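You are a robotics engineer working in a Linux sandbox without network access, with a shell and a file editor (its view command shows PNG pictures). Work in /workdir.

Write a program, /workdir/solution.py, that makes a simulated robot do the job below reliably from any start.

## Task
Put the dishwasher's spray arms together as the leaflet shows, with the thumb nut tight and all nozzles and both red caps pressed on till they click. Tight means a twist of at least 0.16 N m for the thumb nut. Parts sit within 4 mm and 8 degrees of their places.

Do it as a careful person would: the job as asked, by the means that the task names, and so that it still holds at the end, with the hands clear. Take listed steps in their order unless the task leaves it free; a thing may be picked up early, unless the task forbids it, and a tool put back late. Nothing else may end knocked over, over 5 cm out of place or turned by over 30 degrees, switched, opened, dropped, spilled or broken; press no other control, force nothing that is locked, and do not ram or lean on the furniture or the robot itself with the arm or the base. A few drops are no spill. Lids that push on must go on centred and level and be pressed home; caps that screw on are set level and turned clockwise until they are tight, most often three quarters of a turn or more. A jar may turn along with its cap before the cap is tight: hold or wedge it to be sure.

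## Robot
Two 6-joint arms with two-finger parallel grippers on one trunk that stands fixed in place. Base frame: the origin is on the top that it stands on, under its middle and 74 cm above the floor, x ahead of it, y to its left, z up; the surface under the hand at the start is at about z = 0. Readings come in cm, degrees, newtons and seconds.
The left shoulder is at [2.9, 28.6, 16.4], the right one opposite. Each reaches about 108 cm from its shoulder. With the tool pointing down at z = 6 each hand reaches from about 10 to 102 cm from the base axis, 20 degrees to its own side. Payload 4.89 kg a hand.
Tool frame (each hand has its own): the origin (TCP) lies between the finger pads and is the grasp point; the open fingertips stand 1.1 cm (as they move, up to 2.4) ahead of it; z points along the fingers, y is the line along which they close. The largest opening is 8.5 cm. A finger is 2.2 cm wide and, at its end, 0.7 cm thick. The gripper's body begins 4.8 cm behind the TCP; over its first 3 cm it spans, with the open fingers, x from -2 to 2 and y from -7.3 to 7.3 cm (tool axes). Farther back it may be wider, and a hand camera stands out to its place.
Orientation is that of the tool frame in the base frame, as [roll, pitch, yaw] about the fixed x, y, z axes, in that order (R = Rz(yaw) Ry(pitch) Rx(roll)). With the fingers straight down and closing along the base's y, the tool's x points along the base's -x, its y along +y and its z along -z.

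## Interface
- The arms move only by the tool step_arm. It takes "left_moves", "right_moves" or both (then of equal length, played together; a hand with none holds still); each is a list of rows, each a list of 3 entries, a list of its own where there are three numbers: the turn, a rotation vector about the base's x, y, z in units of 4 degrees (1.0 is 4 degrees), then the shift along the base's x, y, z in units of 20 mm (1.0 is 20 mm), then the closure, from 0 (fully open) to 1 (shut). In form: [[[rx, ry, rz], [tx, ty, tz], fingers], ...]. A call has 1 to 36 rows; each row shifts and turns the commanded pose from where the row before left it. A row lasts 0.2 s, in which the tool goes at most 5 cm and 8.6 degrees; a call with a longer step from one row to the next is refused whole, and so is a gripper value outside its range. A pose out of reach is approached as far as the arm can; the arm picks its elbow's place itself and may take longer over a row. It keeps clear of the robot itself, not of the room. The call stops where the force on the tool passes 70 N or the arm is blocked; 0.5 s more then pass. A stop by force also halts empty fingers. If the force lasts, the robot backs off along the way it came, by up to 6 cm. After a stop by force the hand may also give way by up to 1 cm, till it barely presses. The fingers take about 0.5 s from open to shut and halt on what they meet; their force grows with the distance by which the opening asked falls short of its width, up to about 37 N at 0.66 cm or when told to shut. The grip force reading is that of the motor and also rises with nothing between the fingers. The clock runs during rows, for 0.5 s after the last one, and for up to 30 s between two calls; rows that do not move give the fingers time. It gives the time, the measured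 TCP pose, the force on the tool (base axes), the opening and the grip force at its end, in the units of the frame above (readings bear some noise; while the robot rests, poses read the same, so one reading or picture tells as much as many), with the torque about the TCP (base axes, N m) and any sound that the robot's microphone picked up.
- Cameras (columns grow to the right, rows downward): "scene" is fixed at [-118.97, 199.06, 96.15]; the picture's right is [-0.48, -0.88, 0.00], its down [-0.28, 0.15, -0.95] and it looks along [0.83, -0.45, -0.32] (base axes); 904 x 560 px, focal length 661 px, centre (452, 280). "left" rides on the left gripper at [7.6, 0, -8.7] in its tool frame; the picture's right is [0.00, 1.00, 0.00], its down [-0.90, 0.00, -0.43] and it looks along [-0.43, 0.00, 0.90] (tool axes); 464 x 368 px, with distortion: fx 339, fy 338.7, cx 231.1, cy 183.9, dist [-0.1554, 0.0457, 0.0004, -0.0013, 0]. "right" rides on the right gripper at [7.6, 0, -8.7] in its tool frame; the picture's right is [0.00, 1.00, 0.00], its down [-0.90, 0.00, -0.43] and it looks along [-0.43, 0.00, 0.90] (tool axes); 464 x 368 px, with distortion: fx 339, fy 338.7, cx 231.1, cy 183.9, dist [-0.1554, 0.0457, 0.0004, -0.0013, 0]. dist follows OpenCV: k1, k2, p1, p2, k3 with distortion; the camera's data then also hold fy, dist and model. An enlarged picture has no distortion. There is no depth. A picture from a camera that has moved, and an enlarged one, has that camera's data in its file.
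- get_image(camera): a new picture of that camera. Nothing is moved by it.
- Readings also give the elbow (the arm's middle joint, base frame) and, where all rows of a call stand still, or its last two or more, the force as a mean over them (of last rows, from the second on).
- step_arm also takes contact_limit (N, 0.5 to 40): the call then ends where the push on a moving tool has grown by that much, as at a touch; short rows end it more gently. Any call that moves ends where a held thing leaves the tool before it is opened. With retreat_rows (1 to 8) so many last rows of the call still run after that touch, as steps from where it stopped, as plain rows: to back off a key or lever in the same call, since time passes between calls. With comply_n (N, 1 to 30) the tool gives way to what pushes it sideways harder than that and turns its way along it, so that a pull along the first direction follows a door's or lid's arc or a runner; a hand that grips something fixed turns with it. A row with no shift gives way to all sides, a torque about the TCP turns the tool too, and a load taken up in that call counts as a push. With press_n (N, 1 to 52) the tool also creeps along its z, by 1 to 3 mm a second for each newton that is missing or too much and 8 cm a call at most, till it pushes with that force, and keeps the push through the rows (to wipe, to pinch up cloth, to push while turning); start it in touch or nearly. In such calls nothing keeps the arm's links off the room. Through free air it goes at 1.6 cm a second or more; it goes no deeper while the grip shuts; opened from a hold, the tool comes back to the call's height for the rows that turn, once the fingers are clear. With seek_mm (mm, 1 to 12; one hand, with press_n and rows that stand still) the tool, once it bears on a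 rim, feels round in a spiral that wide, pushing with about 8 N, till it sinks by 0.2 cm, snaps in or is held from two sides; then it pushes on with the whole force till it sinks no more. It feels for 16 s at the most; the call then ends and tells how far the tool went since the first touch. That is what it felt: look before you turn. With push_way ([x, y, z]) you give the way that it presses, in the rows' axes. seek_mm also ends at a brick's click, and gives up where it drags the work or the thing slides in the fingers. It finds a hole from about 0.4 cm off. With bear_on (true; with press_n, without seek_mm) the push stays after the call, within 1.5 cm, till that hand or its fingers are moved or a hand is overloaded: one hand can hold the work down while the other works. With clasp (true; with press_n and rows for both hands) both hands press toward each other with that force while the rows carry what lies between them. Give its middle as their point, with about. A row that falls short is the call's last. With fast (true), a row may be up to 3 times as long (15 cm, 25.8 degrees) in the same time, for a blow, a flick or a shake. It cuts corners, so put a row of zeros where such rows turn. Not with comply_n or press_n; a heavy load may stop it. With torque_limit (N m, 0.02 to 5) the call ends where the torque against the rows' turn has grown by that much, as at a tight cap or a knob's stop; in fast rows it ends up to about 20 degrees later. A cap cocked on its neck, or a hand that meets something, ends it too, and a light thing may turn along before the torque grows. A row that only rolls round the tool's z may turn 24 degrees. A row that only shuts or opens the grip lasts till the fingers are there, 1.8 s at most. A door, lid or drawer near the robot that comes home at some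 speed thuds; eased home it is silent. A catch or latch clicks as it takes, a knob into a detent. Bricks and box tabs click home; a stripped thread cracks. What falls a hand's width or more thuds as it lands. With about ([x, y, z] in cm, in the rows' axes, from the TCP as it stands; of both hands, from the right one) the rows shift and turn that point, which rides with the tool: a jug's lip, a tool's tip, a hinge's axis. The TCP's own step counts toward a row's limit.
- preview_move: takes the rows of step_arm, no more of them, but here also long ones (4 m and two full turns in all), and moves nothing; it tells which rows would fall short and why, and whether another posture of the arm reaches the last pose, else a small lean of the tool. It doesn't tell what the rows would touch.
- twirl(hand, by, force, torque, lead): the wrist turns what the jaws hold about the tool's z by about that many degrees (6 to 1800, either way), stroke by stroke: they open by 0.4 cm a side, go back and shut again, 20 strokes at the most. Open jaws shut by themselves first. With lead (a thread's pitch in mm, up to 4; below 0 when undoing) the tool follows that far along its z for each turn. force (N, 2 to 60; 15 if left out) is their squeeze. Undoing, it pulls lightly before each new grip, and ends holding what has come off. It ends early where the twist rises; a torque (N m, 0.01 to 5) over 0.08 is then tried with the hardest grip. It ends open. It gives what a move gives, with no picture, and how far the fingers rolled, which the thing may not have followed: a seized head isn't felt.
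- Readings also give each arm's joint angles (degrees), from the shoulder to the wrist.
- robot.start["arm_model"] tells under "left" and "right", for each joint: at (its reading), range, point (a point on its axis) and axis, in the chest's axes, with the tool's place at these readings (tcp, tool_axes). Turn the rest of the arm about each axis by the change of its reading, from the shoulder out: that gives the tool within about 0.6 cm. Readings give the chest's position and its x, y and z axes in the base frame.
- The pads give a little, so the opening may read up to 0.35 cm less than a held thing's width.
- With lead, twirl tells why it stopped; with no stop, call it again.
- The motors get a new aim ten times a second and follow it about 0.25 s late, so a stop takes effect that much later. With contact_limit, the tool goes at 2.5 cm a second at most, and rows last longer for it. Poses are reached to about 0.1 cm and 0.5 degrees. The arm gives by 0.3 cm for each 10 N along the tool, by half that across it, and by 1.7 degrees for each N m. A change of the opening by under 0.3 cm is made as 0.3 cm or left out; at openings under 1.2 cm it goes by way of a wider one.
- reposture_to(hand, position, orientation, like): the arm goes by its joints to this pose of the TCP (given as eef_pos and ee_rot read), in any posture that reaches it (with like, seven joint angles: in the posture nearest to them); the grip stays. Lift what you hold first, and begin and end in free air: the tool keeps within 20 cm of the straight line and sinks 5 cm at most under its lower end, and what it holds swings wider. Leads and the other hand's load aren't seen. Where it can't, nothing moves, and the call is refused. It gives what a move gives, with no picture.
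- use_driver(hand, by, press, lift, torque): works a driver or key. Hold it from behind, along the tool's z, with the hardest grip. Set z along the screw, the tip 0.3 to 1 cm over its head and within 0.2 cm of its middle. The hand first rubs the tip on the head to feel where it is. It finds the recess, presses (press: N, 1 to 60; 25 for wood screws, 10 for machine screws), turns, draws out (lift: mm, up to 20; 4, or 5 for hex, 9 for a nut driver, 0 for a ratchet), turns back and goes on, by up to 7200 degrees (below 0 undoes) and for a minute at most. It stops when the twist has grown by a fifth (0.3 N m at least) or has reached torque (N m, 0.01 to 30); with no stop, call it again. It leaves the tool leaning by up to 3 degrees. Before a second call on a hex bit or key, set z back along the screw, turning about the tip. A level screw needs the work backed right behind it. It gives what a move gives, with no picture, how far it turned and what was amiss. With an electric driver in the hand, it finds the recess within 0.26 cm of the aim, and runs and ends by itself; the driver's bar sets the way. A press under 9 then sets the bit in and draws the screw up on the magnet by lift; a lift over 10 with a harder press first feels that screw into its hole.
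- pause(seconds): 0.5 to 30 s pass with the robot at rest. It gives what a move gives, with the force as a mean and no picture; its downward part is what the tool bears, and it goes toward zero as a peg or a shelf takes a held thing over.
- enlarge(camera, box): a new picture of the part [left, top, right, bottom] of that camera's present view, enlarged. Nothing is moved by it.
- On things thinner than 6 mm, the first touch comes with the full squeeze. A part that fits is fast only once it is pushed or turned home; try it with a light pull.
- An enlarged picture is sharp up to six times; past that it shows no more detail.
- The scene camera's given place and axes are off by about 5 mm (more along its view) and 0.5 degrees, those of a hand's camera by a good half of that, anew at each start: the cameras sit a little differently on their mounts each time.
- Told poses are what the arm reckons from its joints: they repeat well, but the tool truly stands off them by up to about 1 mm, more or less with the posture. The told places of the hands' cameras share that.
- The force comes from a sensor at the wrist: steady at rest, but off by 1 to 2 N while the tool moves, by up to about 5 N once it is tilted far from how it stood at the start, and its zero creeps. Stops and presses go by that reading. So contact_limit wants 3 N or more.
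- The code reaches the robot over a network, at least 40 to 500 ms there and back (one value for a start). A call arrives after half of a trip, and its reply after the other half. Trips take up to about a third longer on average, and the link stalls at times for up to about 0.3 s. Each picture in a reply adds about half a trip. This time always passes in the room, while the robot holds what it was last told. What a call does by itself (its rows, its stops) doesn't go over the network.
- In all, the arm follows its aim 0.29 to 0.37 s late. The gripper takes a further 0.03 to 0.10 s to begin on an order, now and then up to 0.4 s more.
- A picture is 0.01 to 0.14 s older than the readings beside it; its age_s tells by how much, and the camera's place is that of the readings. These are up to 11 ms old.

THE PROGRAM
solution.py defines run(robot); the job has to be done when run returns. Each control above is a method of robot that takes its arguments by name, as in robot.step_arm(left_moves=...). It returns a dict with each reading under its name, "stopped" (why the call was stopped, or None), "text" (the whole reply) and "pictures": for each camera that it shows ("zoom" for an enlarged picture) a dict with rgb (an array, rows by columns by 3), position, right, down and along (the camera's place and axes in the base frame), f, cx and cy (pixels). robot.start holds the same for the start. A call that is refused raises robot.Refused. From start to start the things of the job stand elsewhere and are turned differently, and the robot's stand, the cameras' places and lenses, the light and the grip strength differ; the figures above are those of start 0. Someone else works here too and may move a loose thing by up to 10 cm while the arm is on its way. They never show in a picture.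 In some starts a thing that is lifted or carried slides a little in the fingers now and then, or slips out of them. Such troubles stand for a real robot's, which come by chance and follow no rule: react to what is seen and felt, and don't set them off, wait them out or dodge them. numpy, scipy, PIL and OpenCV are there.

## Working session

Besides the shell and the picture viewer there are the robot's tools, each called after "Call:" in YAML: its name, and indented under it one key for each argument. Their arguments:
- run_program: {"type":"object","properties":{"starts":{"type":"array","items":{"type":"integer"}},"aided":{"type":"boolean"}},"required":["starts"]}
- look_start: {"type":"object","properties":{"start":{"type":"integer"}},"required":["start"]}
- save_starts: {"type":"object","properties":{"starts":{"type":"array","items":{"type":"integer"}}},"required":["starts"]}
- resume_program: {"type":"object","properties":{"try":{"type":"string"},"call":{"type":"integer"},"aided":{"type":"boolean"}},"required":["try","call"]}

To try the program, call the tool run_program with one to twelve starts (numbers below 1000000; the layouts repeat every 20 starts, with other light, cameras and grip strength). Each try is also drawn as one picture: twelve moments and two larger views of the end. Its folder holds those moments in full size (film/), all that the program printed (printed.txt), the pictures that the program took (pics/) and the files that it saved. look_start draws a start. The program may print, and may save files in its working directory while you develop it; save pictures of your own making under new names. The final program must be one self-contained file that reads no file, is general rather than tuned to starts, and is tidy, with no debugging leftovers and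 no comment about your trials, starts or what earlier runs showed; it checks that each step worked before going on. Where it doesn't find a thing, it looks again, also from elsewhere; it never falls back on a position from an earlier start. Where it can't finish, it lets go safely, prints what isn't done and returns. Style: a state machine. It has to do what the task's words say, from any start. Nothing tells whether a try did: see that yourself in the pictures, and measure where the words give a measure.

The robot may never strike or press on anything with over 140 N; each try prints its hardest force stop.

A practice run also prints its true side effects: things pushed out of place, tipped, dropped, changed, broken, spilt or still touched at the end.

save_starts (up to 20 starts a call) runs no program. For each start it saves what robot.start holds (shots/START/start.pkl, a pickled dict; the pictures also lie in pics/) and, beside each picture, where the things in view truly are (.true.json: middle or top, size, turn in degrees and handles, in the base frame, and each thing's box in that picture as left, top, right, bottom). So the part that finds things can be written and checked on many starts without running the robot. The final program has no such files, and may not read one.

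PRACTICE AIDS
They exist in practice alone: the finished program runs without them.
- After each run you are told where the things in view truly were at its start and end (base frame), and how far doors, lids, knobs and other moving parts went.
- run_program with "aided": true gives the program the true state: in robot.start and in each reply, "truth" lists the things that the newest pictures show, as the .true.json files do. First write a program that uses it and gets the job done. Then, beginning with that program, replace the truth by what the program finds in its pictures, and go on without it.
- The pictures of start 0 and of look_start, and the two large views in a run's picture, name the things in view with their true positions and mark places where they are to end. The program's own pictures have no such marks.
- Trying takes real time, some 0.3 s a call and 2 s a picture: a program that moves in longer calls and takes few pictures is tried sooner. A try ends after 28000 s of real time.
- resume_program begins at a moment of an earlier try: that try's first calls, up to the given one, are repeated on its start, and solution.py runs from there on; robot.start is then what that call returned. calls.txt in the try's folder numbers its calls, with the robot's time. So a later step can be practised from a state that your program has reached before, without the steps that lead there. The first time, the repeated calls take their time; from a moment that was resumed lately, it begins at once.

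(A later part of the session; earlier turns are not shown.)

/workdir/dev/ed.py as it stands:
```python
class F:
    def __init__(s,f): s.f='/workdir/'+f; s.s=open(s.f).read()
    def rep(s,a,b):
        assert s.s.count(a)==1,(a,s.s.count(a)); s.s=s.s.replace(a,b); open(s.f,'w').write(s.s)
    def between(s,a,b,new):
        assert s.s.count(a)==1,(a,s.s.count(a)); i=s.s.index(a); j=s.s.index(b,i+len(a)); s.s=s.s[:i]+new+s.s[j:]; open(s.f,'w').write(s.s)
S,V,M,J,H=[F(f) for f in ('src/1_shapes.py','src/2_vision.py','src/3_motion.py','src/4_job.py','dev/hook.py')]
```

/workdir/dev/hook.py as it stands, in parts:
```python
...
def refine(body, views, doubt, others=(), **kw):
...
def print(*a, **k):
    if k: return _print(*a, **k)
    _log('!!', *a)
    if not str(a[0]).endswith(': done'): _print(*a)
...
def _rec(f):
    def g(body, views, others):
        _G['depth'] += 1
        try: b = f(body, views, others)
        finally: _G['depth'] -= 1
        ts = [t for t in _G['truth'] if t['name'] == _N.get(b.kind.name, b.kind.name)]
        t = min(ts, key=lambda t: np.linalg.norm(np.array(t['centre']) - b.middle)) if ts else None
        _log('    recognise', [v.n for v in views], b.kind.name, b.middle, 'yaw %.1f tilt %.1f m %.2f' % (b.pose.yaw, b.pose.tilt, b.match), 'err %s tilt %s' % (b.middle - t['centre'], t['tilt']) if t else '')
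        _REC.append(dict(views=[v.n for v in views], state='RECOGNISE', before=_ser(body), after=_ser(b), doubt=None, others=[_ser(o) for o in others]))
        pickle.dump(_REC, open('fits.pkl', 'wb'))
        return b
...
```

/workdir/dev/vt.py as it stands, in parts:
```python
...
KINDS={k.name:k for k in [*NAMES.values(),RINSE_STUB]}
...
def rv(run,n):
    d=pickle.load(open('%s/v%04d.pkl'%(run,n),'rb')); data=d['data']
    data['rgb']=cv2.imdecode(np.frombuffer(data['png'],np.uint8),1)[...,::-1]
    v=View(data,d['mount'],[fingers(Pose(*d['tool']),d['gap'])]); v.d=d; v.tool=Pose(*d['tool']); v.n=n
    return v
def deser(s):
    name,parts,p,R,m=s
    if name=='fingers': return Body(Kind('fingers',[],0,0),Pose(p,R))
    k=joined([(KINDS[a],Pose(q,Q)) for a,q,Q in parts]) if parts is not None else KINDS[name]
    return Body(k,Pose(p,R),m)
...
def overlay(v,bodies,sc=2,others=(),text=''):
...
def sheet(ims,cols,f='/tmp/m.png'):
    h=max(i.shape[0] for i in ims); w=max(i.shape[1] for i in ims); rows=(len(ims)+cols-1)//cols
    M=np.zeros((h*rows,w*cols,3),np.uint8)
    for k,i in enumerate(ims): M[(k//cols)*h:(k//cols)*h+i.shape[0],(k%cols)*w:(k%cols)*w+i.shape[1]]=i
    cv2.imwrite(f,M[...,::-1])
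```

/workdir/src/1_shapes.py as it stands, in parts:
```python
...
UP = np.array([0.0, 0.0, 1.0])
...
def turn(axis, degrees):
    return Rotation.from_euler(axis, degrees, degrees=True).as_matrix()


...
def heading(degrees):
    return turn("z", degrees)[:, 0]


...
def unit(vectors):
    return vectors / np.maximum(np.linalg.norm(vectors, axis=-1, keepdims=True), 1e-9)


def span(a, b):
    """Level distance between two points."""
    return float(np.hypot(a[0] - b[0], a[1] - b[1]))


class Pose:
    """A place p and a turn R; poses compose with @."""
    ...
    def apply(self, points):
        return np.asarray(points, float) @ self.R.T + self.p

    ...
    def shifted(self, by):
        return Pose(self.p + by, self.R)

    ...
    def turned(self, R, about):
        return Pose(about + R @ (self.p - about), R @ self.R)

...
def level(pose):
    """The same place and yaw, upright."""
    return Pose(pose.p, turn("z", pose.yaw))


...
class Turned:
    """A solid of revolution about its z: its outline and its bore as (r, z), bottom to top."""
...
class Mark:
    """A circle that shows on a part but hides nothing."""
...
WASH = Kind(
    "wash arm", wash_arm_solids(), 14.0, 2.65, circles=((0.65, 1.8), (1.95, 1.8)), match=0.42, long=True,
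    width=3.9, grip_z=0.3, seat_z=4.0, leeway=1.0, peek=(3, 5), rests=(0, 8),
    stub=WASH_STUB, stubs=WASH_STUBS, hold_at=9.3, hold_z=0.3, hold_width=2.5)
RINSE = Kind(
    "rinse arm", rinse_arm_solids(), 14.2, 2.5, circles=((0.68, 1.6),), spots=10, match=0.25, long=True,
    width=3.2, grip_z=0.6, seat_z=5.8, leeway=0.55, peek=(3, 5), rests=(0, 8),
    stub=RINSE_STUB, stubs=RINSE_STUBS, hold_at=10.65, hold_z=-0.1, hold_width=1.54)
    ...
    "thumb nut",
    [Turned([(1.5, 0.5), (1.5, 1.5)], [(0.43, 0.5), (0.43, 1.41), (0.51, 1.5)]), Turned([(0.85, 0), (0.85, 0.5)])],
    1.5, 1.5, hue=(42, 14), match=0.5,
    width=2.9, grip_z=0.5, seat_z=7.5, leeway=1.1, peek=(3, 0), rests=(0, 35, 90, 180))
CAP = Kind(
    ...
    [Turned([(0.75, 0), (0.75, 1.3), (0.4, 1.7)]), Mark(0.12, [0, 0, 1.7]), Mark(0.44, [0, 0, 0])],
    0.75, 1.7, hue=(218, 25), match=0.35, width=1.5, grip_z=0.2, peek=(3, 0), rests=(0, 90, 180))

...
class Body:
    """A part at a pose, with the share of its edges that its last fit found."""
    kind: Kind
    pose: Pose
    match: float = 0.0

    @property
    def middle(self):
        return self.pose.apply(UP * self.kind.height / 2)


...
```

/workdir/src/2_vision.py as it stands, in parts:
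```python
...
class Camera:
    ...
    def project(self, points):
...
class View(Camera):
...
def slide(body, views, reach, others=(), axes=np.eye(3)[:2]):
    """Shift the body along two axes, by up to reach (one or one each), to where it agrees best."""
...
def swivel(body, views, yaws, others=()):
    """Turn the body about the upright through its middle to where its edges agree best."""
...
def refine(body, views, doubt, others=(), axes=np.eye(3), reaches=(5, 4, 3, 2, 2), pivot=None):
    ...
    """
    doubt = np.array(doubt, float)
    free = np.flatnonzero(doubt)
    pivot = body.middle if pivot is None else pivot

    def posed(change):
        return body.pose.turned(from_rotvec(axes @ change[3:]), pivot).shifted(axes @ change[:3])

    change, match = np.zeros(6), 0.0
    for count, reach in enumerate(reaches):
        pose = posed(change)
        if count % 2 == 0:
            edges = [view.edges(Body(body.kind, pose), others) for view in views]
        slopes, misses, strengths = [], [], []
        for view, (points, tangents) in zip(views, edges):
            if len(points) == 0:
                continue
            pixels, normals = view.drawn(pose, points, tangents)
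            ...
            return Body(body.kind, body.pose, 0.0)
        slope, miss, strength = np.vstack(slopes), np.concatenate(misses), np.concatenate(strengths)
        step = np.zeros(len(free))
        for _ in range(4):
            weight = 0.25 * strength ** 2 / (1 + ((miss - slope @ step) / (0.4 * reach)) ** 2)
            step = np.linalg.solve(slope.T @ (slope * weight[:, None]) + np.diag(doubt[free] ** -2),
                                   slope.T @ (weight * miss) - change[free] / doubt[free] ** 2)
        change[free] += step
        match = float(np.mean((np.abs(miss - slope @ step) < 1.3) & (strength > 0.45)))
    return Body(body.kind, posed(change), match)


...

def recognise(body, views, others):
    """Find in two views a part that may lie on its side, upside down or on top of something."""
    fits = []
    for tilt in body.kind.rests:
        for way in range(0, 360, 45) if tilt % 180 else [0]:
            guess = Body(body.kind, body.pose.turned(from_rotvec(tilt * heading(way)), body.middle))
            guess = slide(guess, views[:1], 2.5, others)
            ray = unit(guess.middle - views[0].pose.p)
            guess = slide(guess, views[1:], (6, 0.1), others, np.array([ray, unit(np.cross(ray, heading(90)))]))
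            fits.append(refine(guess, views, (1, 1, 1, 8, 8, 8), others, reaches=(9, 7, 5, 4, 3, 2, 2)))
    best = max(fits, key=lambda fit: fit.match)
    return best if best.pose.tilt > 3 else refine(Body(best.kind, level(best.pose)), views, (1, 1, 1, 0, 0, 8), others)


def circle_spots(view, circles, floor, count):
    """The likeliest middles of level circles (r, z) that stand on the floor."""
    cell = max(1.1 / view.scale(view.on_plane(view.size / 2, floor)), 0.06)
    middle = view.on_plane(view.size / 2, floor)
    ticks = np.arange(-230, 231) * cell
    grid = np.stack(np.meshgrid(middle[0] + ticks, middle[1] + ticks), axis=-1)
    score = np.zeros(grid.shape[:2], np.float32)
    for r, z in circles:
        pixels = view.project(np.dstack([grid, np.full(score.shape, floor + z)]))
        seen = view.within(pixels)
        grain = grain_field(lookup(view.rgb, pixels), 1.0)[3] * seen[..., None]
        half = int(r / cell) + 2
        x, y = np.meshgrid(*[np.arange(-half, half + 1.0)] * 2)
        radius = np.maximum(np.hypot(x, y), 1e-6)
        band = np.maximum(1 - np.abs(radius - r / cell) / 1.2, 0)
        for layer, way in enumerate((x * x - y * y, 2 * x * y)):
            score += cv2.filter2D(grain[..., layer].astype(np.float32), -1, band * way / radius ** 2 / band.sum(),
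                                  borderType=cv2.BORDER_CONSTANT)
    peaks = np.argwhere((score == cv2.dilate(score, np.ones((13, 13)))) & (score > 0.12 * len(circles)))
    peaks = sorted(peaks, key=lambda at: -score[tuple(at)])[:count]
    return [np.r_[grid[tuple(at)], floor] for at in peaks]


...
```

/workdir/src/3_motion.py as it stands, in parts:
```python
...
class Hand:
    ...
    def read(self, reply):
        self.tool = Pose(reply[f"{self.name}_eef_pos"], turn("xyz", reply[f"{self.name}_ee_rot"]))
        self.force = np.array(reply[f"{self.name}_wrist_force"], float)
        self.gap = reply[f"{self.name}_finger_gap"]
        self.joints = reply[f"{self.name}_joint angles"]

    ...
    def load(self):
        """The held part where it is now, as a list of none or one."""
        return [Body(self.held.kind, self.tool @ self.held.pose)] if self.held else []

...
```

View /tmp/m.png

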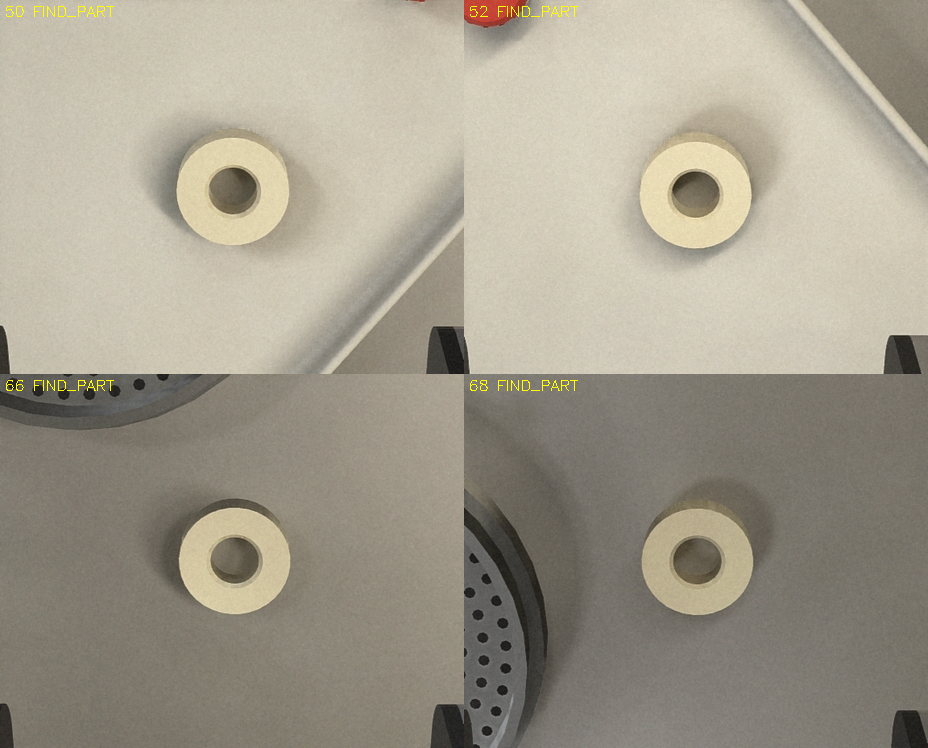

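```bash
cd /workdir && grep -H "recognise" runs/019*/log.txt | sed 's/runs.019_start//; s/.log.txt: *recognise//' | awk '{print}' | cut -c1-150 | grep -v "bearing ring\|filter screen" | head -120
```

```text
100 [118, 120] wash arm [31.64 10.62  0.9 ] yaw 171.0 tilt 0.0 m 0.32 err [ 1.14 -0.48 -1.  ] tilt 90
100 [122, 124] wash arm [ 33.35 -19.91   8.49] yaw 84.2 tilt 9.0 m 0.12 err [  2.85 -31.01   6.59] tilt 90
100 [129, 131] wash arm [55.61  2.22  4.03] yaw 88.9 tilt 4.2 m 0.41 err [25.11 -8.88  2.13] tilt 90
100 [133, 135] wash arm [30.44 10.84  0.79] yaw 170.9 tilt 4.9 m 0.37 err [-0.06 -0.26 -1.11] tilt 90
100 [140, 142] wash arm [30.25 10.87  1.25] yaw 171.0 tilt 9.9 m 0.37 err [-0.25 -0.23 -0.65] tilt 90
100 [150, 152] wash arm [30.43 11.19  1.7 ] yaw 165.8 tilt 9.6 m 0.18 err [-0.07  0.09 -0.2 ] tilt 90
100 [156, 158] wash arm [56.46  5.62 -0.76] yaw 89.4 tilt 12.3 m 0.34 err [25.96 -5.48 -2.66] tilt 90
100 [160, 162] wash arm [30.37 10.33  2.89] yaw 170.6 tilt 5.8 m 0.31 err [-0.13 -0.77  0.99] tilt 90
100 [169, 171] wash arm [23.96 48.37  9.06] yaw 1.0 tilt 0.0 m 0.20 err [-6.54 37.27  7.16] tilt 90
101 [160, 162] rinse arm [ 32.5  -36.64   1.73] yaw 179.3 tilt 0.0 m 0.46 err [ 0.   -0.14  0.03] tilt 0
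101 [194, 196] thumb nut [ 40.82 -33.54   1.24] yaw 0.0 tilt 0.0 m 0.79 err [ 0.02 -0.04  0.04] tilt 0
101 [207, 209] thumb nut [ 40.79 -33.64   1.28] yaw 0.0 tilt 0.0 m 0.80 err [-0.01 -0.04  0.08] tilt 0
101 [221, 223] thumb nut [ 40.84 -33.72   1.22] yaw 0.3 tilt 0.0 m 0.70 err [ 0.04 -0.12  0.02] tilt 0
101 [235, 237] thumb nut [ 40.86 -33.81   1.17] yaw 0.2 tilt 0.0 m 0.76 err [ 0.06 -0.11 -0.03] tilt 0
101 [250, 252] thumb nut [ 40.85 -33.91   1.24] yaw 0.0 tilt 0.0 m 0.79 err [ 0.05 -0.11  0.04] tilt 0
101 [265, 267] thumb nut [ 40.81 -34.     1.22] yaw 0.4 tilt 0.0 m 0.78 err [ 0.01 -0.1   0.02] tilt 0
102 [85, 87] rinse arm [ 37.29 -31.41   1.92] yaw -1.2 tilt 15.2 m 0.35 err [-0.01  0.09  0.22] tilt 0
102 [291, 293] nozzle [ 24.92 -18.18   2.92] yaw 10.0 tilt 97.3 m 0.45 err [-0.18 -0.18  0.72] tilt 90
103 [144, 146] rinse arm [ 32.57 -36.42   1.78] yaw 0.5 tilt 0.0 m 0.54 err [-0.03  0.08  0.08] tilt 0
103 [158, 160] rinse arm [ 17.65 -35.11   3.56] yaw 0.9 tilt 8.3 m 0.16 err [-14.85   0.49   1.86] tilt 0
103 [162, 164] rinse arm [ 12.72 -12.62   6.79] yaw 47.3 tilt 5.7 m 0.12 err [-19.78  22.98   5.09] tilt 0
103 [166, 168] rinse arm [ 46.69 -46.14   0.8 ] yaw 170.7 tilt 14.0 m 0.11 err [ 14.19 -10.54  -0.9 ] tilt 0
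103 [172, 174] rinse arm [ 32.5  -35.53   1.79] yaw 0.6 tilt 0.0 m 0.53 err [-0.    0.07  0.09] tilt 0
103 [263, 265] red cap [23.41 34.47  1.3 ] yaw 0.0 tilt 179.3 m 0.62 err [0.01 0.17 0.2 ] tilt 180
103 [290, 292] red cap [41.49 32.55  1.25] yaw -50.2 tilt 89.8 m 0.66 err [ 0.09  0.05 -0.15] tilt 90
103 [332, 334] red cap [  8.17 -70.92   7.39] yaw 0.3 tilt 80.8 m 0.35 err [-14.33 -99.82   4.79] tilt 0
103 [336, 338] red cap [ 10.92 -66.56   5.21] yaw -2.7 tilt 81.3 m 0.26 err [-11.58 -95.46   2.61] tilt 0
103 [344, 346] red cap [ 16.57 -64.32   4.86] yaw -1.6 tilt 84.3 m 0.26 err [ -5.93 -93.22   2.26] tilt 0
103 [348, 350] red cap [ 11.05 -66.43   4.46] yaw -2.0 tilt 77.5 m 0.32 err [-11.45 -95.33   1.86] tilt 0
103 [352, 354] red cap [  7.11 -83.55  -0.14] yaw -0.1 tilt 4.2 m 0.21 err [ -15.39 -112.45   -2.74] tilt 0
103 [482, 484] nozzle [ 30.38 -25.96   0.85] yaw 0.6 tilt 89.6 m 0.64 err [-0.02  0.14  0.05] tilt 90
103 [502, 504] nozzle [ 42.46 -47.58   1.32] yaw 0.0 tilt 0.0 m 0.87 err [0.06 0.12 0.02] tilt 0
103 [624, 626] nozzle [ 19.1  -16.23   0.86] yaw 62.5 tilt 92.0 m 0.87 err [-0.    0.07  0.16] tilt 90
103 [663, 665] nozzle [43.72 -6.85  0.74] yaw -2.3 tilt 85.5 m 0.42 err [ 0.02  0.05 -0.06] tilt 130
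103 [674, 676] nozzle [ 65.09 -35.9   -0.91] yaw 0.0 tilt 0.0 m 0.04 err [ 21.39 -29.    -1.71] tilt 130
103 [678, 680] nozzle [43.75 -6.84  0.67] yaw -2.3 tilt 83.4 m 0.42 err [ 0.05  0.06 -0.13] tilt 130
103 [720, 722] nozzle [ 63.75 -19.11  -1.52] yaw -37.9 tilt 88.9 m 0.37 err [20.85 27.79 -2.62] tilt 90
103 [732, 734] nozzle [ 43.   -46.78   1.17] yaw -52.8 tilt 90.1 m 0.73 err [0.1  0.12 0.07] tilt 90
103 [775, 777] nozzle [ 34.58 -51.32   1.14] yaw 0.0 tilt 0.0 m 0.91 err [ 0.08 -0.02 -0.16] tilt 0
104 [106, 108] wash arm [32.5  31.65  1.68] yaw 177.4 tilt 0.0 m 0.60 err [ 0.   -0.05 -0.02] tilt 0
104 [149, 151] rinse arm [16.61 19.06  3.34] yaw 72.9 tilt 14.3 m 0.25 err [ 0.21 -0.04 -0.26] tilt 116
104 [153, 155] rinse arm [25.93  7.48  5.78] yaw 1.0 tilt 0.0 m 0.22 err [  9.53 -11.62   2.18] tilt 116
104 [157, 159] rinse arm [-0.83 42.31 -3.74] yaw 69.7 tilt 6.5 m 0.10 err [-17.23  23.21  -7.34] tilt 116
104 [163, 165] rinse arm [17.16 19.13  4.32] yaw 77.7 tilt 21.0 m 0.33 err [0.76 0.03 0.72] tilt 116
105 [471, 473] nozzle [ 33.28 -39.13   1.38] yaw 0.0 tilt 0.0 m 0.89 err [-0.02 -0.03  0.08] tilt 0
105 [526, 528] nozzle [ 27.03 -46.84   1.4 ] yaw 0.0 tilt 0.0 m 0.72 err [-0.07 -0.04  0.1 ] tilt 0
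106 [87, 89] rinse arm [19.84  8.99 -0.22] yaw 86.0 tilt 8.7 m 0.22 err [ 1.44  1.69 -4.62] tilt 87
106 [91, 93] rinse arm [34.08  3.31 -0.3 ] yaw 3.7 tilt 8.2 m 0.23 err [15.68 -3.99 -4.7 ] tilt 87
106 [95, 97] rinse arm [17.91 -9.45  1.86] yaw 79.0 tilt 13.0 m 0.12 err [ -0.49 -16.75  -2.54] tilt 87
106 [102, 104] rinse arm [18.94  6.26 -2.55] yaw 80.3 tilt 23.3 m 0.16 err [ 0.54 -1.04 -6.95] tilt 87
106 [106, 108] rinse arm [57.47  6.24  3.23] yaw 169.6 tilt 11.7 m 0.12 err [39.07 -1.06 -1.17] tilt 87
106 [110, 112] rinse arm [ 39.42 -39.94   8.74] yaw 133.8 tilt 5.9 m 0.08 err [ 21.02 -47.24   4.34] tilt 87
106 [117, 119] rinse arm [18.22 -7.88  8.96] yaw 86.6 tilt 13.7 m 0.14 err [ -0.18 -15.18   4.56] tilt 87
106 [121, 123] rinse arm [21.22  5.91 -1.57] yaw 87.3 tilt 16.6 m 0.23 err [ 2.82 -1.39 -5.97] tilt 87
106 [125, 127] rinse arm [36.5  -4.9   5.94] yaw 136.2 tilt 8.6 m 0.09 err [ 18.1  -12.2    1.54] tilt 87
106 [132, 134] rinse arm [18.23  7.71  5.58] yaw 86.4 tilt 9.5 m 0.21 err [-0.17  0.41  1.18] tilt 87
106 [136, 138] rinse arm [35.   13.8   7.87] yaw 54.9 tilt 8.1 m 0.08 err [16.6   6.5   3.47] tilt 87
106 [140, 142] rinse arm [ 40.23 -48.46   7.36] yaw 127.4 tilt 10.6 m 0.09 err [ 21.83 -55.76   2.96] tilt 87
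106 [146, 148] rinse arm [21.28 10.07 -4.91] yaw 87.1 tilt 15.3 m 0.26 err [ 2.88  2.77 -9.31] tilt 87
106 [155, 157] rinse arm [16.56  6.93  5.06] yaw 115.1 tilt 13.2 m 0.29 err [-1.14 -0.27  1.06] tilt 112
106 [171, 173] rinse arm [19.3   6.53 -0.59] yaw 113.6 tilt 11.2 m 0.30 err [ 1.3  -0.77 -4.49] tilt 112
106 [188, 190] rinse arm [19.69  6.51 -1.72] yaw 116.0 tilt 17.4 m 0.30 err [ 1.59 -0.89 -5.62] tilt 112
106 [199, 201] rinse arm [17.58  9.28 -0.58] yaw 114.6 tilt 5.3 m 0.25 err [-0.92  1.28 -4.48] tilt 108
106 [214, 216] rinse arm [-6.96  4.18  5.6 ] yaw -2.3 tilt 20.5 m 0.16 err [-25.46  -3.82   1.7 ] tilt 108
106 [218, 220] rinse arm [19.78  7.32 -4.25] yaw 114.4 tilt 13.6 m 0.27 err [ 1.28 -0.68 -8.15] tilt 108
106 [229, 231] rinse arm [18.75  8.93 -0.04] yaw 115.5 tilt 18.8 m 0.31 err [ 0.05  0.63 -3.94] tilt 103
106 [243, 245] rinse arm [18.46  8.96  2.21] yaw 116.2 tilt 13.2 m 0.24 err [-0.24  0.66 -1.69] tilt 103
106 [247, 249] rinse arm [42.04  2.31  6.63] yaw 7.9 tilt 17.8 m 0.16 err [23.34 -5.99  2.73] tilt 103
106 [251, 253] rinse arm [-8.02 -0.1   0.95] yaw 2.0 tilt 8.1 m 0.16 err [-26.72  -8.4   -2.95] tilt 103
106 [257, 259] rinse arm [19.98  7.18 -3.04] yaw 115.9 tilt 4.1 m 0.24 err [ 1.28 -1.12 -6.94] tilt 103
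106 [261, 263] rinse arm [ 15.34 -12.27   7.08] yaw 88.7 tilt 12.5 m 0.08 err [ -3.36 -20.57   3.18] tilt 103
106 [265, 267] rinse arm [43.7   6.31  9.41] yaw 7.4 tilt 4.6 m 0.14 err [25.   -1.99  5.51] tilt 103
106 [272, 274] rinse arm [19.8   5.78  6.29] yaw 115.1 tilt 11.6 m 0.23 err [ 1.1  -2.52  2.39] tilt 103
106 [276, 278] rinse arm [53.84  7.94  7.39] yaw 165.8 tilt 11.7 m 0.12 err [35.14 -0.36  3.49] tilt 103
106 [280, 282] rinse arm [37.01  1.57  6.07] yaw 11.2 tilt 5.6 m 0.19 err [18.31 -6.73  2.17] tilt 103
106 [286, 288] rinse arm [19.78  5.94  5.45] yaw 114.0 tilt 8.6 m 0.19 err [ 1.08 -2.36  1.55] tilt 103
106 [290, 292] rinse arm [ 40.09 -48.67   8.99] yaw 127.8 tilt 8.6 m 0.09 err [ 21.39 -56.97   5.09] tilt 103
106 [294, 296] rinse arm [-3.43 -0.3  -1.86] yaw 164.9 tilt 8.1 m 0.17 err [-22.13  -8.6   -5.76] tilt 103
106 [301, 303] rinse arm [18.8   4.69  4.28] yaw 107.6 tilt 11.6 m 0.17 err [ 0.1  -3.61  0.38] tilt 103
106 [305, 307] rinse arm [13.1  20.89  0.92] yaw 111.2 tilt 8.4 m 0.17 err [-5.6  12.59 -2.98] tilt 103
106 [309, 311] rinse arm [40.7  23.66  5.15] yaw 4.4 tilt 12.0 m 0.19 err [22.   15.36  1.25] tilt 103
106 [315, 317] rinse arm [63.82  2.06  8.61] yaw 124.1 tilt 16.5 m 0.14 err [45.12 -6.24  4.71] tilt 103
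106 [319, 321] rinse arm [75.18 52.88  2.97] yaw 178.7 tilt 11.3 m 0.17 err [56.48 44.58 -0.93] tilt 103
106 [323, 325] rinse arm [50.62 60.74  0.47] yaw -0.3 tilt 4.8 m 0.23 err [31.92 52.44 -3.43] tilt 103
106 [329, 331] rinse arm [38.53 48.77  9.36] yaw 12.9 tilt 9.2 m 0.13 err [19.83 40.47  5.46] tilt 103
106 [333, 335] rinse arm [42.89 75.16  0.65] yaw 28.6 tilt 8.7 m 0.09 err [24.19 66.86 -3.25] tilt 103
106 [339, 341] rinse arm [ 11.15 -10.66   5.83] yaw 87.7 tilt 9.5 m 0.06 err [ -7.55 -18.96   1.93] tilt 103
106 [343, 345] rinse arm [ 12.24 -54.59   4.07] yaw -177.0 tilt 12.9 m 0.10 err [ -6.46 -62.89   0.17] tilt 103
106 [347, 349] rinse arm [ 44.41 -47.82   0.66] yaw 5.7 tilt 8.9 m 0.19 err [ 25.71 -56.12  -3.24] tilt 103
106 [353, 355] rinse arm [ 67.29 -60.67  -0.75] yaw 137.6 tilt 6.1 m 0.16 err [ 48.59 -68.97  -4.65] tilt 103
106 [357, 359] rinse arm [ 75.59 -43.58  -3.45] yaw 39.7 tilt 10.5 m 0.17 err [ 56.89 -51.88  -7.35] tilt 103
106 [361, 363] rinse arm [ 60.49 -36.9    5.75] yaw 8.4 tilt 10.5 m 0.08 err [ 41.79 -45.2    1.85] tilt 103
106 [367, 369] rinse arm [ 35.96 -46.76   1.23] yaw 176.6 tilt 14.8 m 0.17 err [ 17.26 -55.06  -2.67] tilt 103
106 [371, 373] rinse arm [ 14.72 -53.28  -5.95] yaw 29.6 tilt 7.9 m 0.15 err [ -3.98 -61.58  -9.85] tilt 103
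107 [85, 87] rinse arm [ 37.44 -31.46   1.75] yaw 0.1 tilt 4.0 m 0.46 err [-0.06 -0.06  0.05] tilt 0
107 [117, 119] thumb nut [ 44.86 -45.71   0.8 ] yaw -0.1 tilt 0.0 m 0.67 err [-0.04 -0.01 -0.4 ] tilt 180
107 [240, 242] red cap [36.43 11.2   6.44] yaw -0.0 tilt 179.5 m 0.68 err [-0.07  0.   -0.06] tilt 0
107 [271, 273] red cap [47.42 36.69  1.4 ] yaw -47.3 tilt 86.8 m 0.83 err [ 0.02 -0.01  0.  ] tilt 87
124 [103, 105] thumb nut [ 42.27 -37.94   1.15] yaw 0.5 tilt 0.0 m 0.68 err [-0.03  0.06 -0.05] tilt 0
124 [271, 273] nozzle [ 29.01 -10.45   0.98] yaw 0.0 tilt 0.0 m 0.81 err [-0.09  0.05  0.08] tilt 0
124 [295, 297] nozzle [ 34.47 -41.29   1.34] yaw 0.0 tilt 0.0 m 0.85 err [-0.03  0.11  0.04] tilt 0
124 [323, 325] nozzle [30.94 -1.78  0.85] yaw 16.3 tilt 89.7 m 0.69 err [0.04 0.02 0.05] tilt 90
125 [108, 110] wash arm [43.12 26.87  1.79] yaw 9.8 tilt 4.1 m 0.71 err [-0.08  0.07  0.09] tilt 0
125 [133, 135] wash arm [30.02 -1.12  3.76] yaw 159.7 tilt 0.0 m 0.75 err [-0.08  0.08 -0.14] tilt 0
126 [100, 102] rinse arm [ 37.45 -26.41   1.79] yaw -0.4 tilt 0.0 m 0.39 err [ 0.05 -0.01  0.09] tilt 0
126 [189, 191] red cap [28.99 44.79  1.19] yaw -0.0 tilt 0.0 m 0.63 err [-0.01 -0.01  0.09] tilt 0
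126 [222, 224] red cap [39.41 12.98  0.8 ] yaw -0.0 tilt 179.5 m 0.83 err [ 0.01 -0.02  0.1 ] tilt 180
126 [245, 247] red cap [39.28 28.89  1.36] yaw -50.4 tilt 90.2 m 0.72 err [ 0.08  0.09 -0.04] tilt 90
126 [277, 279] red cap [46.01 38.42  1.4 ] yaw -47.7 tilt 90.2 m 0.72 err [0.01 0.02 0.  ] tilt 90
126 [309, 311] red cap [46.35 41.82  1.26] yaw -0.0 tilt 0.0 m 0.69 err [0.05 0.02 0.16] tilt 0
126 [504, 506] nozzle [ 33.68 -29.33   1.3 ] yaw -13.2 tilt 90.1 m 0.73 err [-0.02 -0.03  0.2 ] tilt 90
126 [524, 526] nozzle [ 37.7  -26.62   0.99] yaw -0.0 tilt 0.0 m 0.98 err [-0.   -0.02 -0.31] tilt 0
127 [225, 227] red cap [29.26 33.72  1.2 ] yaw -0.0 tilt 0.0 m 0.64 err [-0.04  0.02  0.1 ] tilt 0
127 [248, 250] red cap [30.43 33.75  1.22] yaw -0.0 tilt 0.0 m 0.54 err [0.03 0.05 0.12] tilt 0
127 [438, 440] nozzle [ 33.85 -47.45   1.28] yaw -25.8 tilt 87.8 m 0.68 err [0.05 0.05 0.18] tilt 90
127 [457, 459] nozzle [ 37.84 -31.64   1.43] yaw 0.0 tilt 0.0 m 0.84 err [0.04 0.06 0.13] tilt 0
```

```bash
cd /workdir && cat > dev/multi.py <<'E'
# multi.py cols scale start:n ... (run prefix in env R)
import os
exec(open('/workdir/dev/vt.py').read())
ims=[]
for a in sys.argv[3:]:
    s,n=a.split(':'); v=rv(glob.glob('/workdir/runs/%s_start%s'%(os.environ.get('R','019'),s))[0],int(n))
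    ims.append(overlay(v,[],float(sys.argv[2]),text=a))
sheet(ims,int(sys.argv[1]))
E
python dev/multi.py 4 0.85 100:118 100:120 104:149 104:151 106:87 106:89 125:133 125:135 107:117 107:119 107:240 107:242 101:194 101:196 103:663 103:665
```

```text
(no output)
```

View /tmp/m.png

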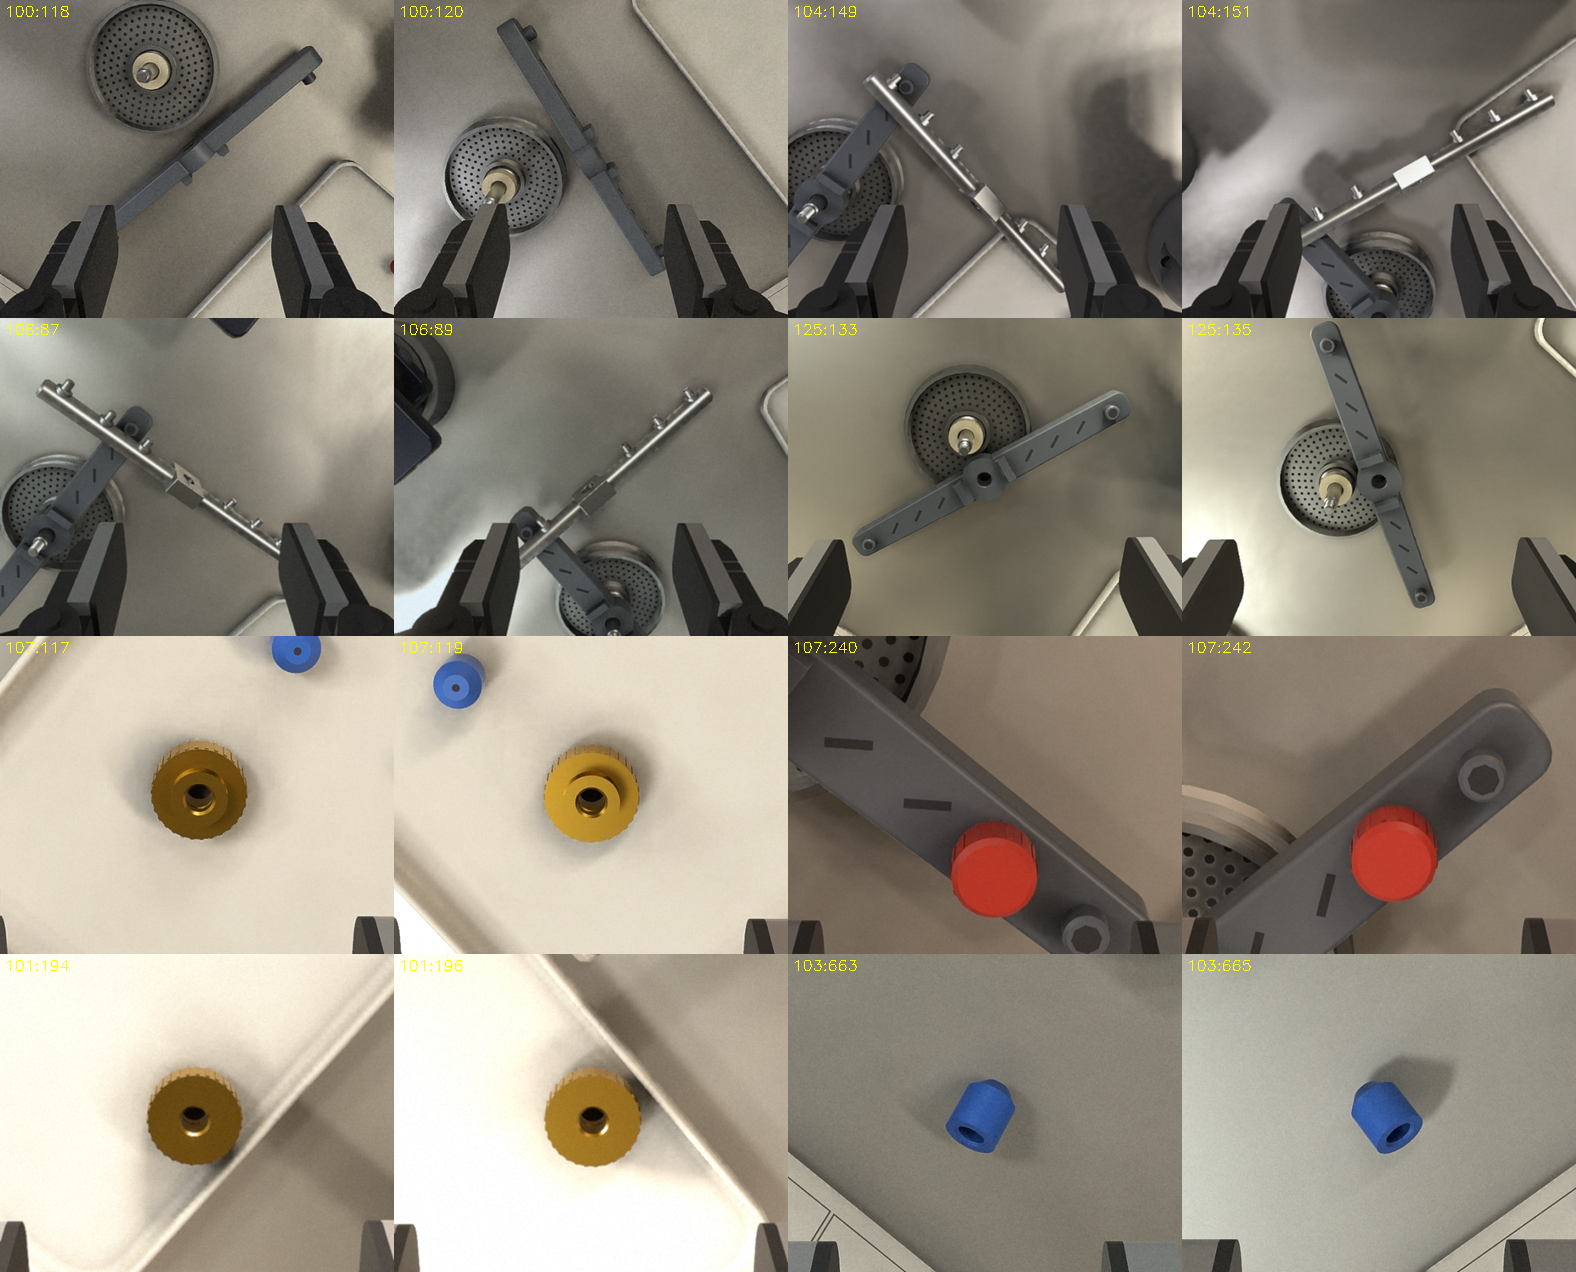

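```bash
cd /workdir && ls shots | tr '\n' ' '; python - <<'E'
import json,glob
for s in sorted(glob.glob('/workdir/shots/*'),key=lambda s:int(s.split('/')[-1]))[:8]:
    f=glob.glob(s+'/pics/*scene.true.json')[0]
    T=json.load(open(f)); T=T['things'] if isinstance(T,dict) else T
    print(s.split('/')[-1],[(t['name'][:10],t['centre'],t.get('size'),t.get('yaw')) for t in T if t['name'] not in ('filter screen','bearing ring','wash arm','rinse arm','thumb nut','flushing cap','rinse nozzle','spindle foot')])
E
```

```text
0 1 2 3 4 5 6 7 0 [('wash arm l', [64.5, 0.0, 13.3], [42.0, 19.3, 26.5], -90.0), ('right wash', [37.5, -34.5, 0.7], [26.5, 32.5, 1.4], -90.0), ('left wash ', [37.2, 35.7, 0.7], [26.5, 32.5, 1.4], -89.0)]
1 [('wash arm l', [59.5, -10.0, 13.3], [42.0, 19.3, 26.5], -90.0), ('red staff ', [13.8, -73.7, 4.4], None, None)]
2 [('wash arm l', [64.5, -5.0, 13.3], [42.0, 19.3, 26.5], -90.0), ('right wash', [37.5, -39.5, 0.7], [26.5, 32.5, 1.4], -90.0), ('left wash ', [37.2, 31.0, 0.7], [26.5, 32.5, 1.4], -91.0)]
3 [('wash arm l', [57.9, -8.6, 13.3], [42.0, 19.3, 26.5], -92.0), ('red staff ', [13.8, -73.7, 4.4], None, None), ('left wash ', [33.6, 28.2, 0.7], [26.5, 32.5, 1.4], -92.0)]
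4 [('wash arm l', [59.5, 0.0, 13.3], [42.0, 19.3, 26.5], -90.0), ('right wash', [32.5, -34.5, 0.7], [26.5, 32.5, 1.4], -90.0), ('left wash ', [33.1, 36.1, 0.7], [26.5, 32.5, 1.4], -93.0)]
5 [('wash arm l', [64.5, -5.0, 13.3], [42.0, 19.3, 26.5], -90.0), ('right wash', [37.5, -39.5, 0.7], [26.5, 32.5, 1.4], -90.0), ('left wash ', [42.0, 33.3, 0.7], [26.5, 32.5, 1.4], -78.0)]
6 [('wash arm l', [64.5, 0.0, 13.3], [42.0, 19.3, 26.5], -90.0), ('left wash ', [39.1, 36.2, 0.7], [26.5, 32.5, 1.4], -93.0), ('right wash', [37.5, -34.5, 0.7], [26.5, 32.5, 1.4], -90.0)]
7 [('wash arm l', [64.5, -5.0, 13.3], [42.0, 19.3, 26.5], -90.0), ('left wash ', [39.9, 32.2, 0.7], [26.5, 32.5, 1.4], -92.0), ('right wash', [37.5, -39.5, 0.7], [26.5, 32.5, 1.4], -90.0)]
```

View /workdir/start0/pics/000_scene.png

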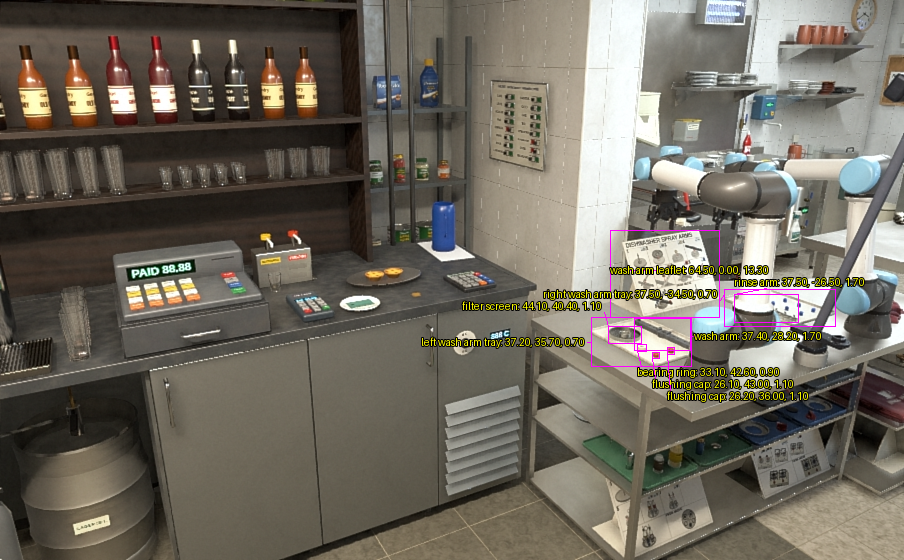

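```bash
cd /workdir && nproc && cat > /tmp/e.py <<'E'
exec(open('/workdir/dev/ed.py').read())
S.rep('''    """A part at a pose, with the share of its edges that its last fit found."""
    kind: Kind
    pose: Pose
    match: float = 0.0
''','''    """A part at a pose, with the share and the number of its edge points that its last fit found."""
    kind: Kind
    pose: Pose
    match: float = 0.0
    found: int = 0
''')
S.rep('''    [Turned([(1.5, 0.5), (1.5, 1.5)], [(0.43, 0.5), (0.43, 1.41), (0.51, 1.5)]), Turned([(0.85, 0), (0.85, 0.5)])],
''','''    [Turned([(1.5, 0.5), (1.5, 1.5)], [(0.43, 0.5), (0.43, 1.41), (0.51, 1.5)]),
     Turned([(0.85, 0), (0.85, 0.5)]), Mark(0.51, [0, 0, 0])],
''')
V.rep('''    change, match = np.zeros(6), 0.0
''','''    change = np.zeros(6)
''')
V.rep('''        match = float(np.mean((np.abs(miss - slope @ step) < 1.3) & (strength > 0.45)))
    return Body(body.kind, posed(change), match)
''','''    found = (np.abs(miss - slope @ step) < 1.3) & (strength > 0.45)
    return Body(body.kind, posed(change), found.mean(), found.sum())
''')
V.between('def recognise(','def circle_spots','''def ways_to_lie(body):
    """The poses in which a part may have come to rest after a fall."""
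    if body.kind.long:
        turns = [turn("YX", [pitch, roll]) for pitch in (0, 12, -12) for roll in body.kind.rests]
    else:
        turns = [turn("ZY", [way, tilt]) for tilt in body.kind.rests for way in range(0, 360 if tilt % 180 else 1, 45)]
    return [body.pose.turned(body.pose.R @ R @ body.pose.R.T, body.middle) for R in turns]


def recognise(body, views, others):
    """Find in two views a part that may lie on its side, upside down or on top of something."""
    kind, fits = body.kind, []
    for pose in ways_to_lie(body):
        guess = slide(Body(kind, pose), views[:1], (8 if kind.long else 2.5, 2.5), others, body.pose.R.T[:2])
        if kind.long:
            guess = swivel(guess, views[:1], np.arange(-7, 8), others)
        ray = unit(guess.middle - views[0].pose.p)
        guess = slide(guess, views[1:], (6, 0.1), others, np.array([ray, unit(np.cross(ray, heading(90)))]))
        fits.append(refine(guess, views, (1, 1, 1, 8, 8, 8), others, reaches=(9, 7, 5, 4, 3, 2, 2)))
    global FITS
    FITS = fits
    best = max(fits, key=lambda fit: fit.match)
    return best if best.pose.tilt > 3 else refine(Body(best.kind, level(best.pose)), views, (1, 1, 1, 0, 0, 8), others)


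''')
S.rep("peek=(3, 5), rests=(0, 8),\n    stub=WASH","peek=(3, 5), rests=(0, 90, -90, 180),\n    stub=WASH")
S.rep("peek=(3, 5), rests=(0, 8),\n    stub=RINSE","peek=(3, 5), rests=(0, 90, -90, 180),\n    stub=RINSE")
S.rep('''hue=(218, 25), match=0.35, width=1.5, grip_z=0.2, peek=(3, 0), rests=(0, 90, 180))''','''hue=(218, 25), match=0.35, width=1.5, grip_z=0.2, peek=(3, 0), rests=(0, 90, 130, 180))''')
E
python /tmp/e.py
cat > dev/rec.py <<'E'
# rec.py 'runs glob' kinds...   re-run recognise on recorded views
exec(open('/workdir/dev/vt.py').read())
from multiprocessing import Pool
cv2.setNumThreads(1)
_N={'red cap':'flushing cap','nozzle':'rinse nozzle'}
def one(a):
    run,f=a
    views=[rv(run,n) for n in f['views']]; b=deser(f['before'])
    ts=[t for v in views for t in v.d['truth'] if t['name']==_N.get(b.kind.name,b.kind.name)]
    t=min(ts,key=lambda t:span(t['centre'],b.middle)) if ts else dict(centre=[0,0,0],tilt=-1)
    real=span(t['centre'],b.middle)<(12 if b.kind.long else 3)
    t0=time.process_time(); r=recognise(b,views,[deser(o) for o in f['others']]); dt=time.process_time()-t0
    return dict(run=run,views=f['views'],kind=b.kind.name,real=real,t=t,dt=dt,best=(r.middle,r.pose.R,r.pose.tilt,r.match,r.found),fits=[(x.middle,x.pose.R,x.pose.tilt,x.match,x.found) for x in FITS])
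jobs=[(run,f) for run in sorted(glob.glob(sys.argv[1])) for f in fits(run) if f['state']=='RECOGNISE' and any(k in f['before'][0] for k in sys.argv[2:]) and not (run.endswith('019_start106') and f['views'][0]>200)]
with Pool(4) as p: R=p.map(one,jobs)
pickle.dump(R,open('/tmp/rec.pkl','wb')); print(len(R),'cpu',np.mean([r['dt'] for r in R]))
E
cat > dev/recshow.py <<'E'
import pickle,numpy as np,sys
np.set_printoptions(precision=1,suppress=True)
for r in pickle.load(open('/tmp/rec.pkl','rb')):
    t=r['t']; ok=lambda f: r['real'] and np.linalg.norm(f[0]-t['centre'])<0.7 and abs(f[2]-t['tilt'])<12
    g=[f for f in r['fits'] if ok(f)]; b=[f for f in r['fits'] if not ok(f)]
    fmt=lambda L:' '.join('%3.0f/%.2f/%d'%f[2:] for f in {id(x):x for x in (max(L,key=lambda f:f[3]),max(L,key=lambda f:f[3]*f[4]))}.values()) if L else '-'
    if 'all' in sys.argv or not ok(r['best']) and r['real'] or g and b and (max(f[3]*f[4] for f in b)>0.8*max(f[3]*f[4] for f in g)) or not r['real'] and 'false' in sys.argv:
        print(r['run'].split('start')[1],r['views'][0],r['kind'][:7],t['tilt'] if r['real'] else 'none','OK' if ok(r['best']) else 'BAD','| good',fmt(g),'| bad',fmt(b))
E
time python dev/rec.py 'runs/019*' nut cap nozzle; python dev/recshow.py false
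```

```text
2
43 cpu 2.5097475663720927
102 291 nozzle 90 BAD | good  87/0.28/72 | bad  97/0.46/101
103 332 red cap none BAD | good - | bad  81/0.35/137
103 336 red cap none BAD | good - | bad  81/0.26/112
103 344 red cap none BAD | good - | bad 100/0.26/95  84/0.25/106
103 348 red cap none BAD | good - | bad  77/0.32/117
103 352 red cap none BAD | good - | bad   4/0.21/83  90/0.21/86
103 482 nozzle 90 OK | good  90/0.65/196 | bad 105/0.57/182
103 674 nozzle none BAD | good - | bad   1/0.05/16  92/0.05/18
103 720 nozzle none BAD | good - | bad  90/0.28/85
107 117 thumb n 180 BAD | good 179/0.57/339 | bad   0/0.66/315
107 240 red cap 0 BAD | good - | bad 180/0.68/303
124 323 nozzle 90 BAD | good  86/0.29/80  97/0.28/84 | bad  95/0.39/114
126 524 nozzle 0 OK | good   0/0.98/108 | bad 112/0.93/103
real	0m56.405s
user	1m37.644s
sys	0m12.557s
```

```bash
cd /workdir && cat > /tmp/e.py <<'E'
exec(open('/workdir/dev/ed.py').read())
V.between('def recognise(','def circle_spots','''def triangulate(body, views, others, reach):
    """Fit a body freely in two views: first across the first one's line of sight, then along it."""
    long = body.kind.long
    body = slide(body, views[:1], (reach * (1 + 2 * long), reach), others, level(body.pose).R.T[:2] if long else np.eye(3)[:2])
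    if long:
        body = swivel(body, views[:1], np.arange(-7, 8), others)
    ray = unit(body.middle - views[0].pose.p)
    body = slide(body, views[1:], (3 * reach, 0.1), others, np.array([ray, unit(np.cross(ray, heading(90)))]))
    return refine(body, views, (1, 1, 1, 8, 8, 8), others, reaches=(9, 7, 5, 4, 3, 2, 2))


def recognise(body, views, others):
    """Find in two views a part that may lie on its side, upside down or on top of something."""
    fits = []
    for reach in (2.5, 0.3):
        fits += [triangulate(Body(body.kind, pose), views, others, reach) for pose in ways_to_lie(body)]
        best = max(fits, key=lambda fit: fit.match * fit.found)
        body = Body(body.kind, level(best.pose).shifted(best.middle - level(best.pose).apply(UP * body.kind.height / 2)))
    global FITS
    FITS = fits
    return best if best.pose.tilt > 3 else refine(body, views, (1, 1, 1, 0, 0, 8), others)


''')
E
python /tmp/e.py; sed -i 's/Pool(4)/Pool(2)/' dev/rec.py
cat > dev/recov.py <<'E'
# recov.py start:view ...  overlays of the best fits in /tmp/rec.pkl
exec(open('/workdir/dev/vt.py').read())
R=pickle.load(open('/tmp/rec.pkl','rb')); ims=[]
for a in sys.argv[2:]:
    s,n=a.split(':'); r=next(r for r in R if r['run'].endswith('start'+s) and r['views'][0]==int(n))
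    k=KINDS[r['kind']]; m,Q=r['best'][:2]; b=Body(k,Pose(m-Q[:,2]*k.height/2,Q))
    for n in r['views']:
        v=rv(r['run'],n); im=overlay(v,[b],2 if not k.long else 1)
        if not k.long:
            c=(v.project(m)*2).astype(int); c=np.clip(c,170,v.size*2-170); im=im[c[1]-170:c[1]+170,c[0]-170:c[0]+170].copy()
        cv2.putText(im,'%s %.0f %.2f'%(a,r['best'][2],r['best'][3]),(4,16),0,.5,(255,255,0),1); ims.append(im)
sheet(ims,int(sys.argv[1]))
E
python dev/rec.py 'runs/019*' nut cap nozzle; python dev/recshow.py false; python dev/recov.py 4 107:117 107:240 103:263 103:663 102:291 124:323
```

```text
43 cpu 3.6162076746511636
103 332 red cap none BAD | good - | bad  81/0.35/138
103 336 red cap none BAD | good - | bad  81/0.26/113
103 344 red cap none BAD | good - | bad 100/0.26/95  85/0.25/104
103 348 red cap none BAD | good - | bad  77/0.32/117
103 352 red cap none BAD | good - | bad  86/0.30/123
103 674 nozzle none BAD | good - | bad 129/0.06/21
103 720 nozzle none BAD | good - | bad  82/0.39/111
107 117 thumb n 180 BAD | good 179/0.57/339 | bad   0/0.66/315
126 524 nozzle 0 OK | good   0/0.98/108 | bad 112/0.93/103
```

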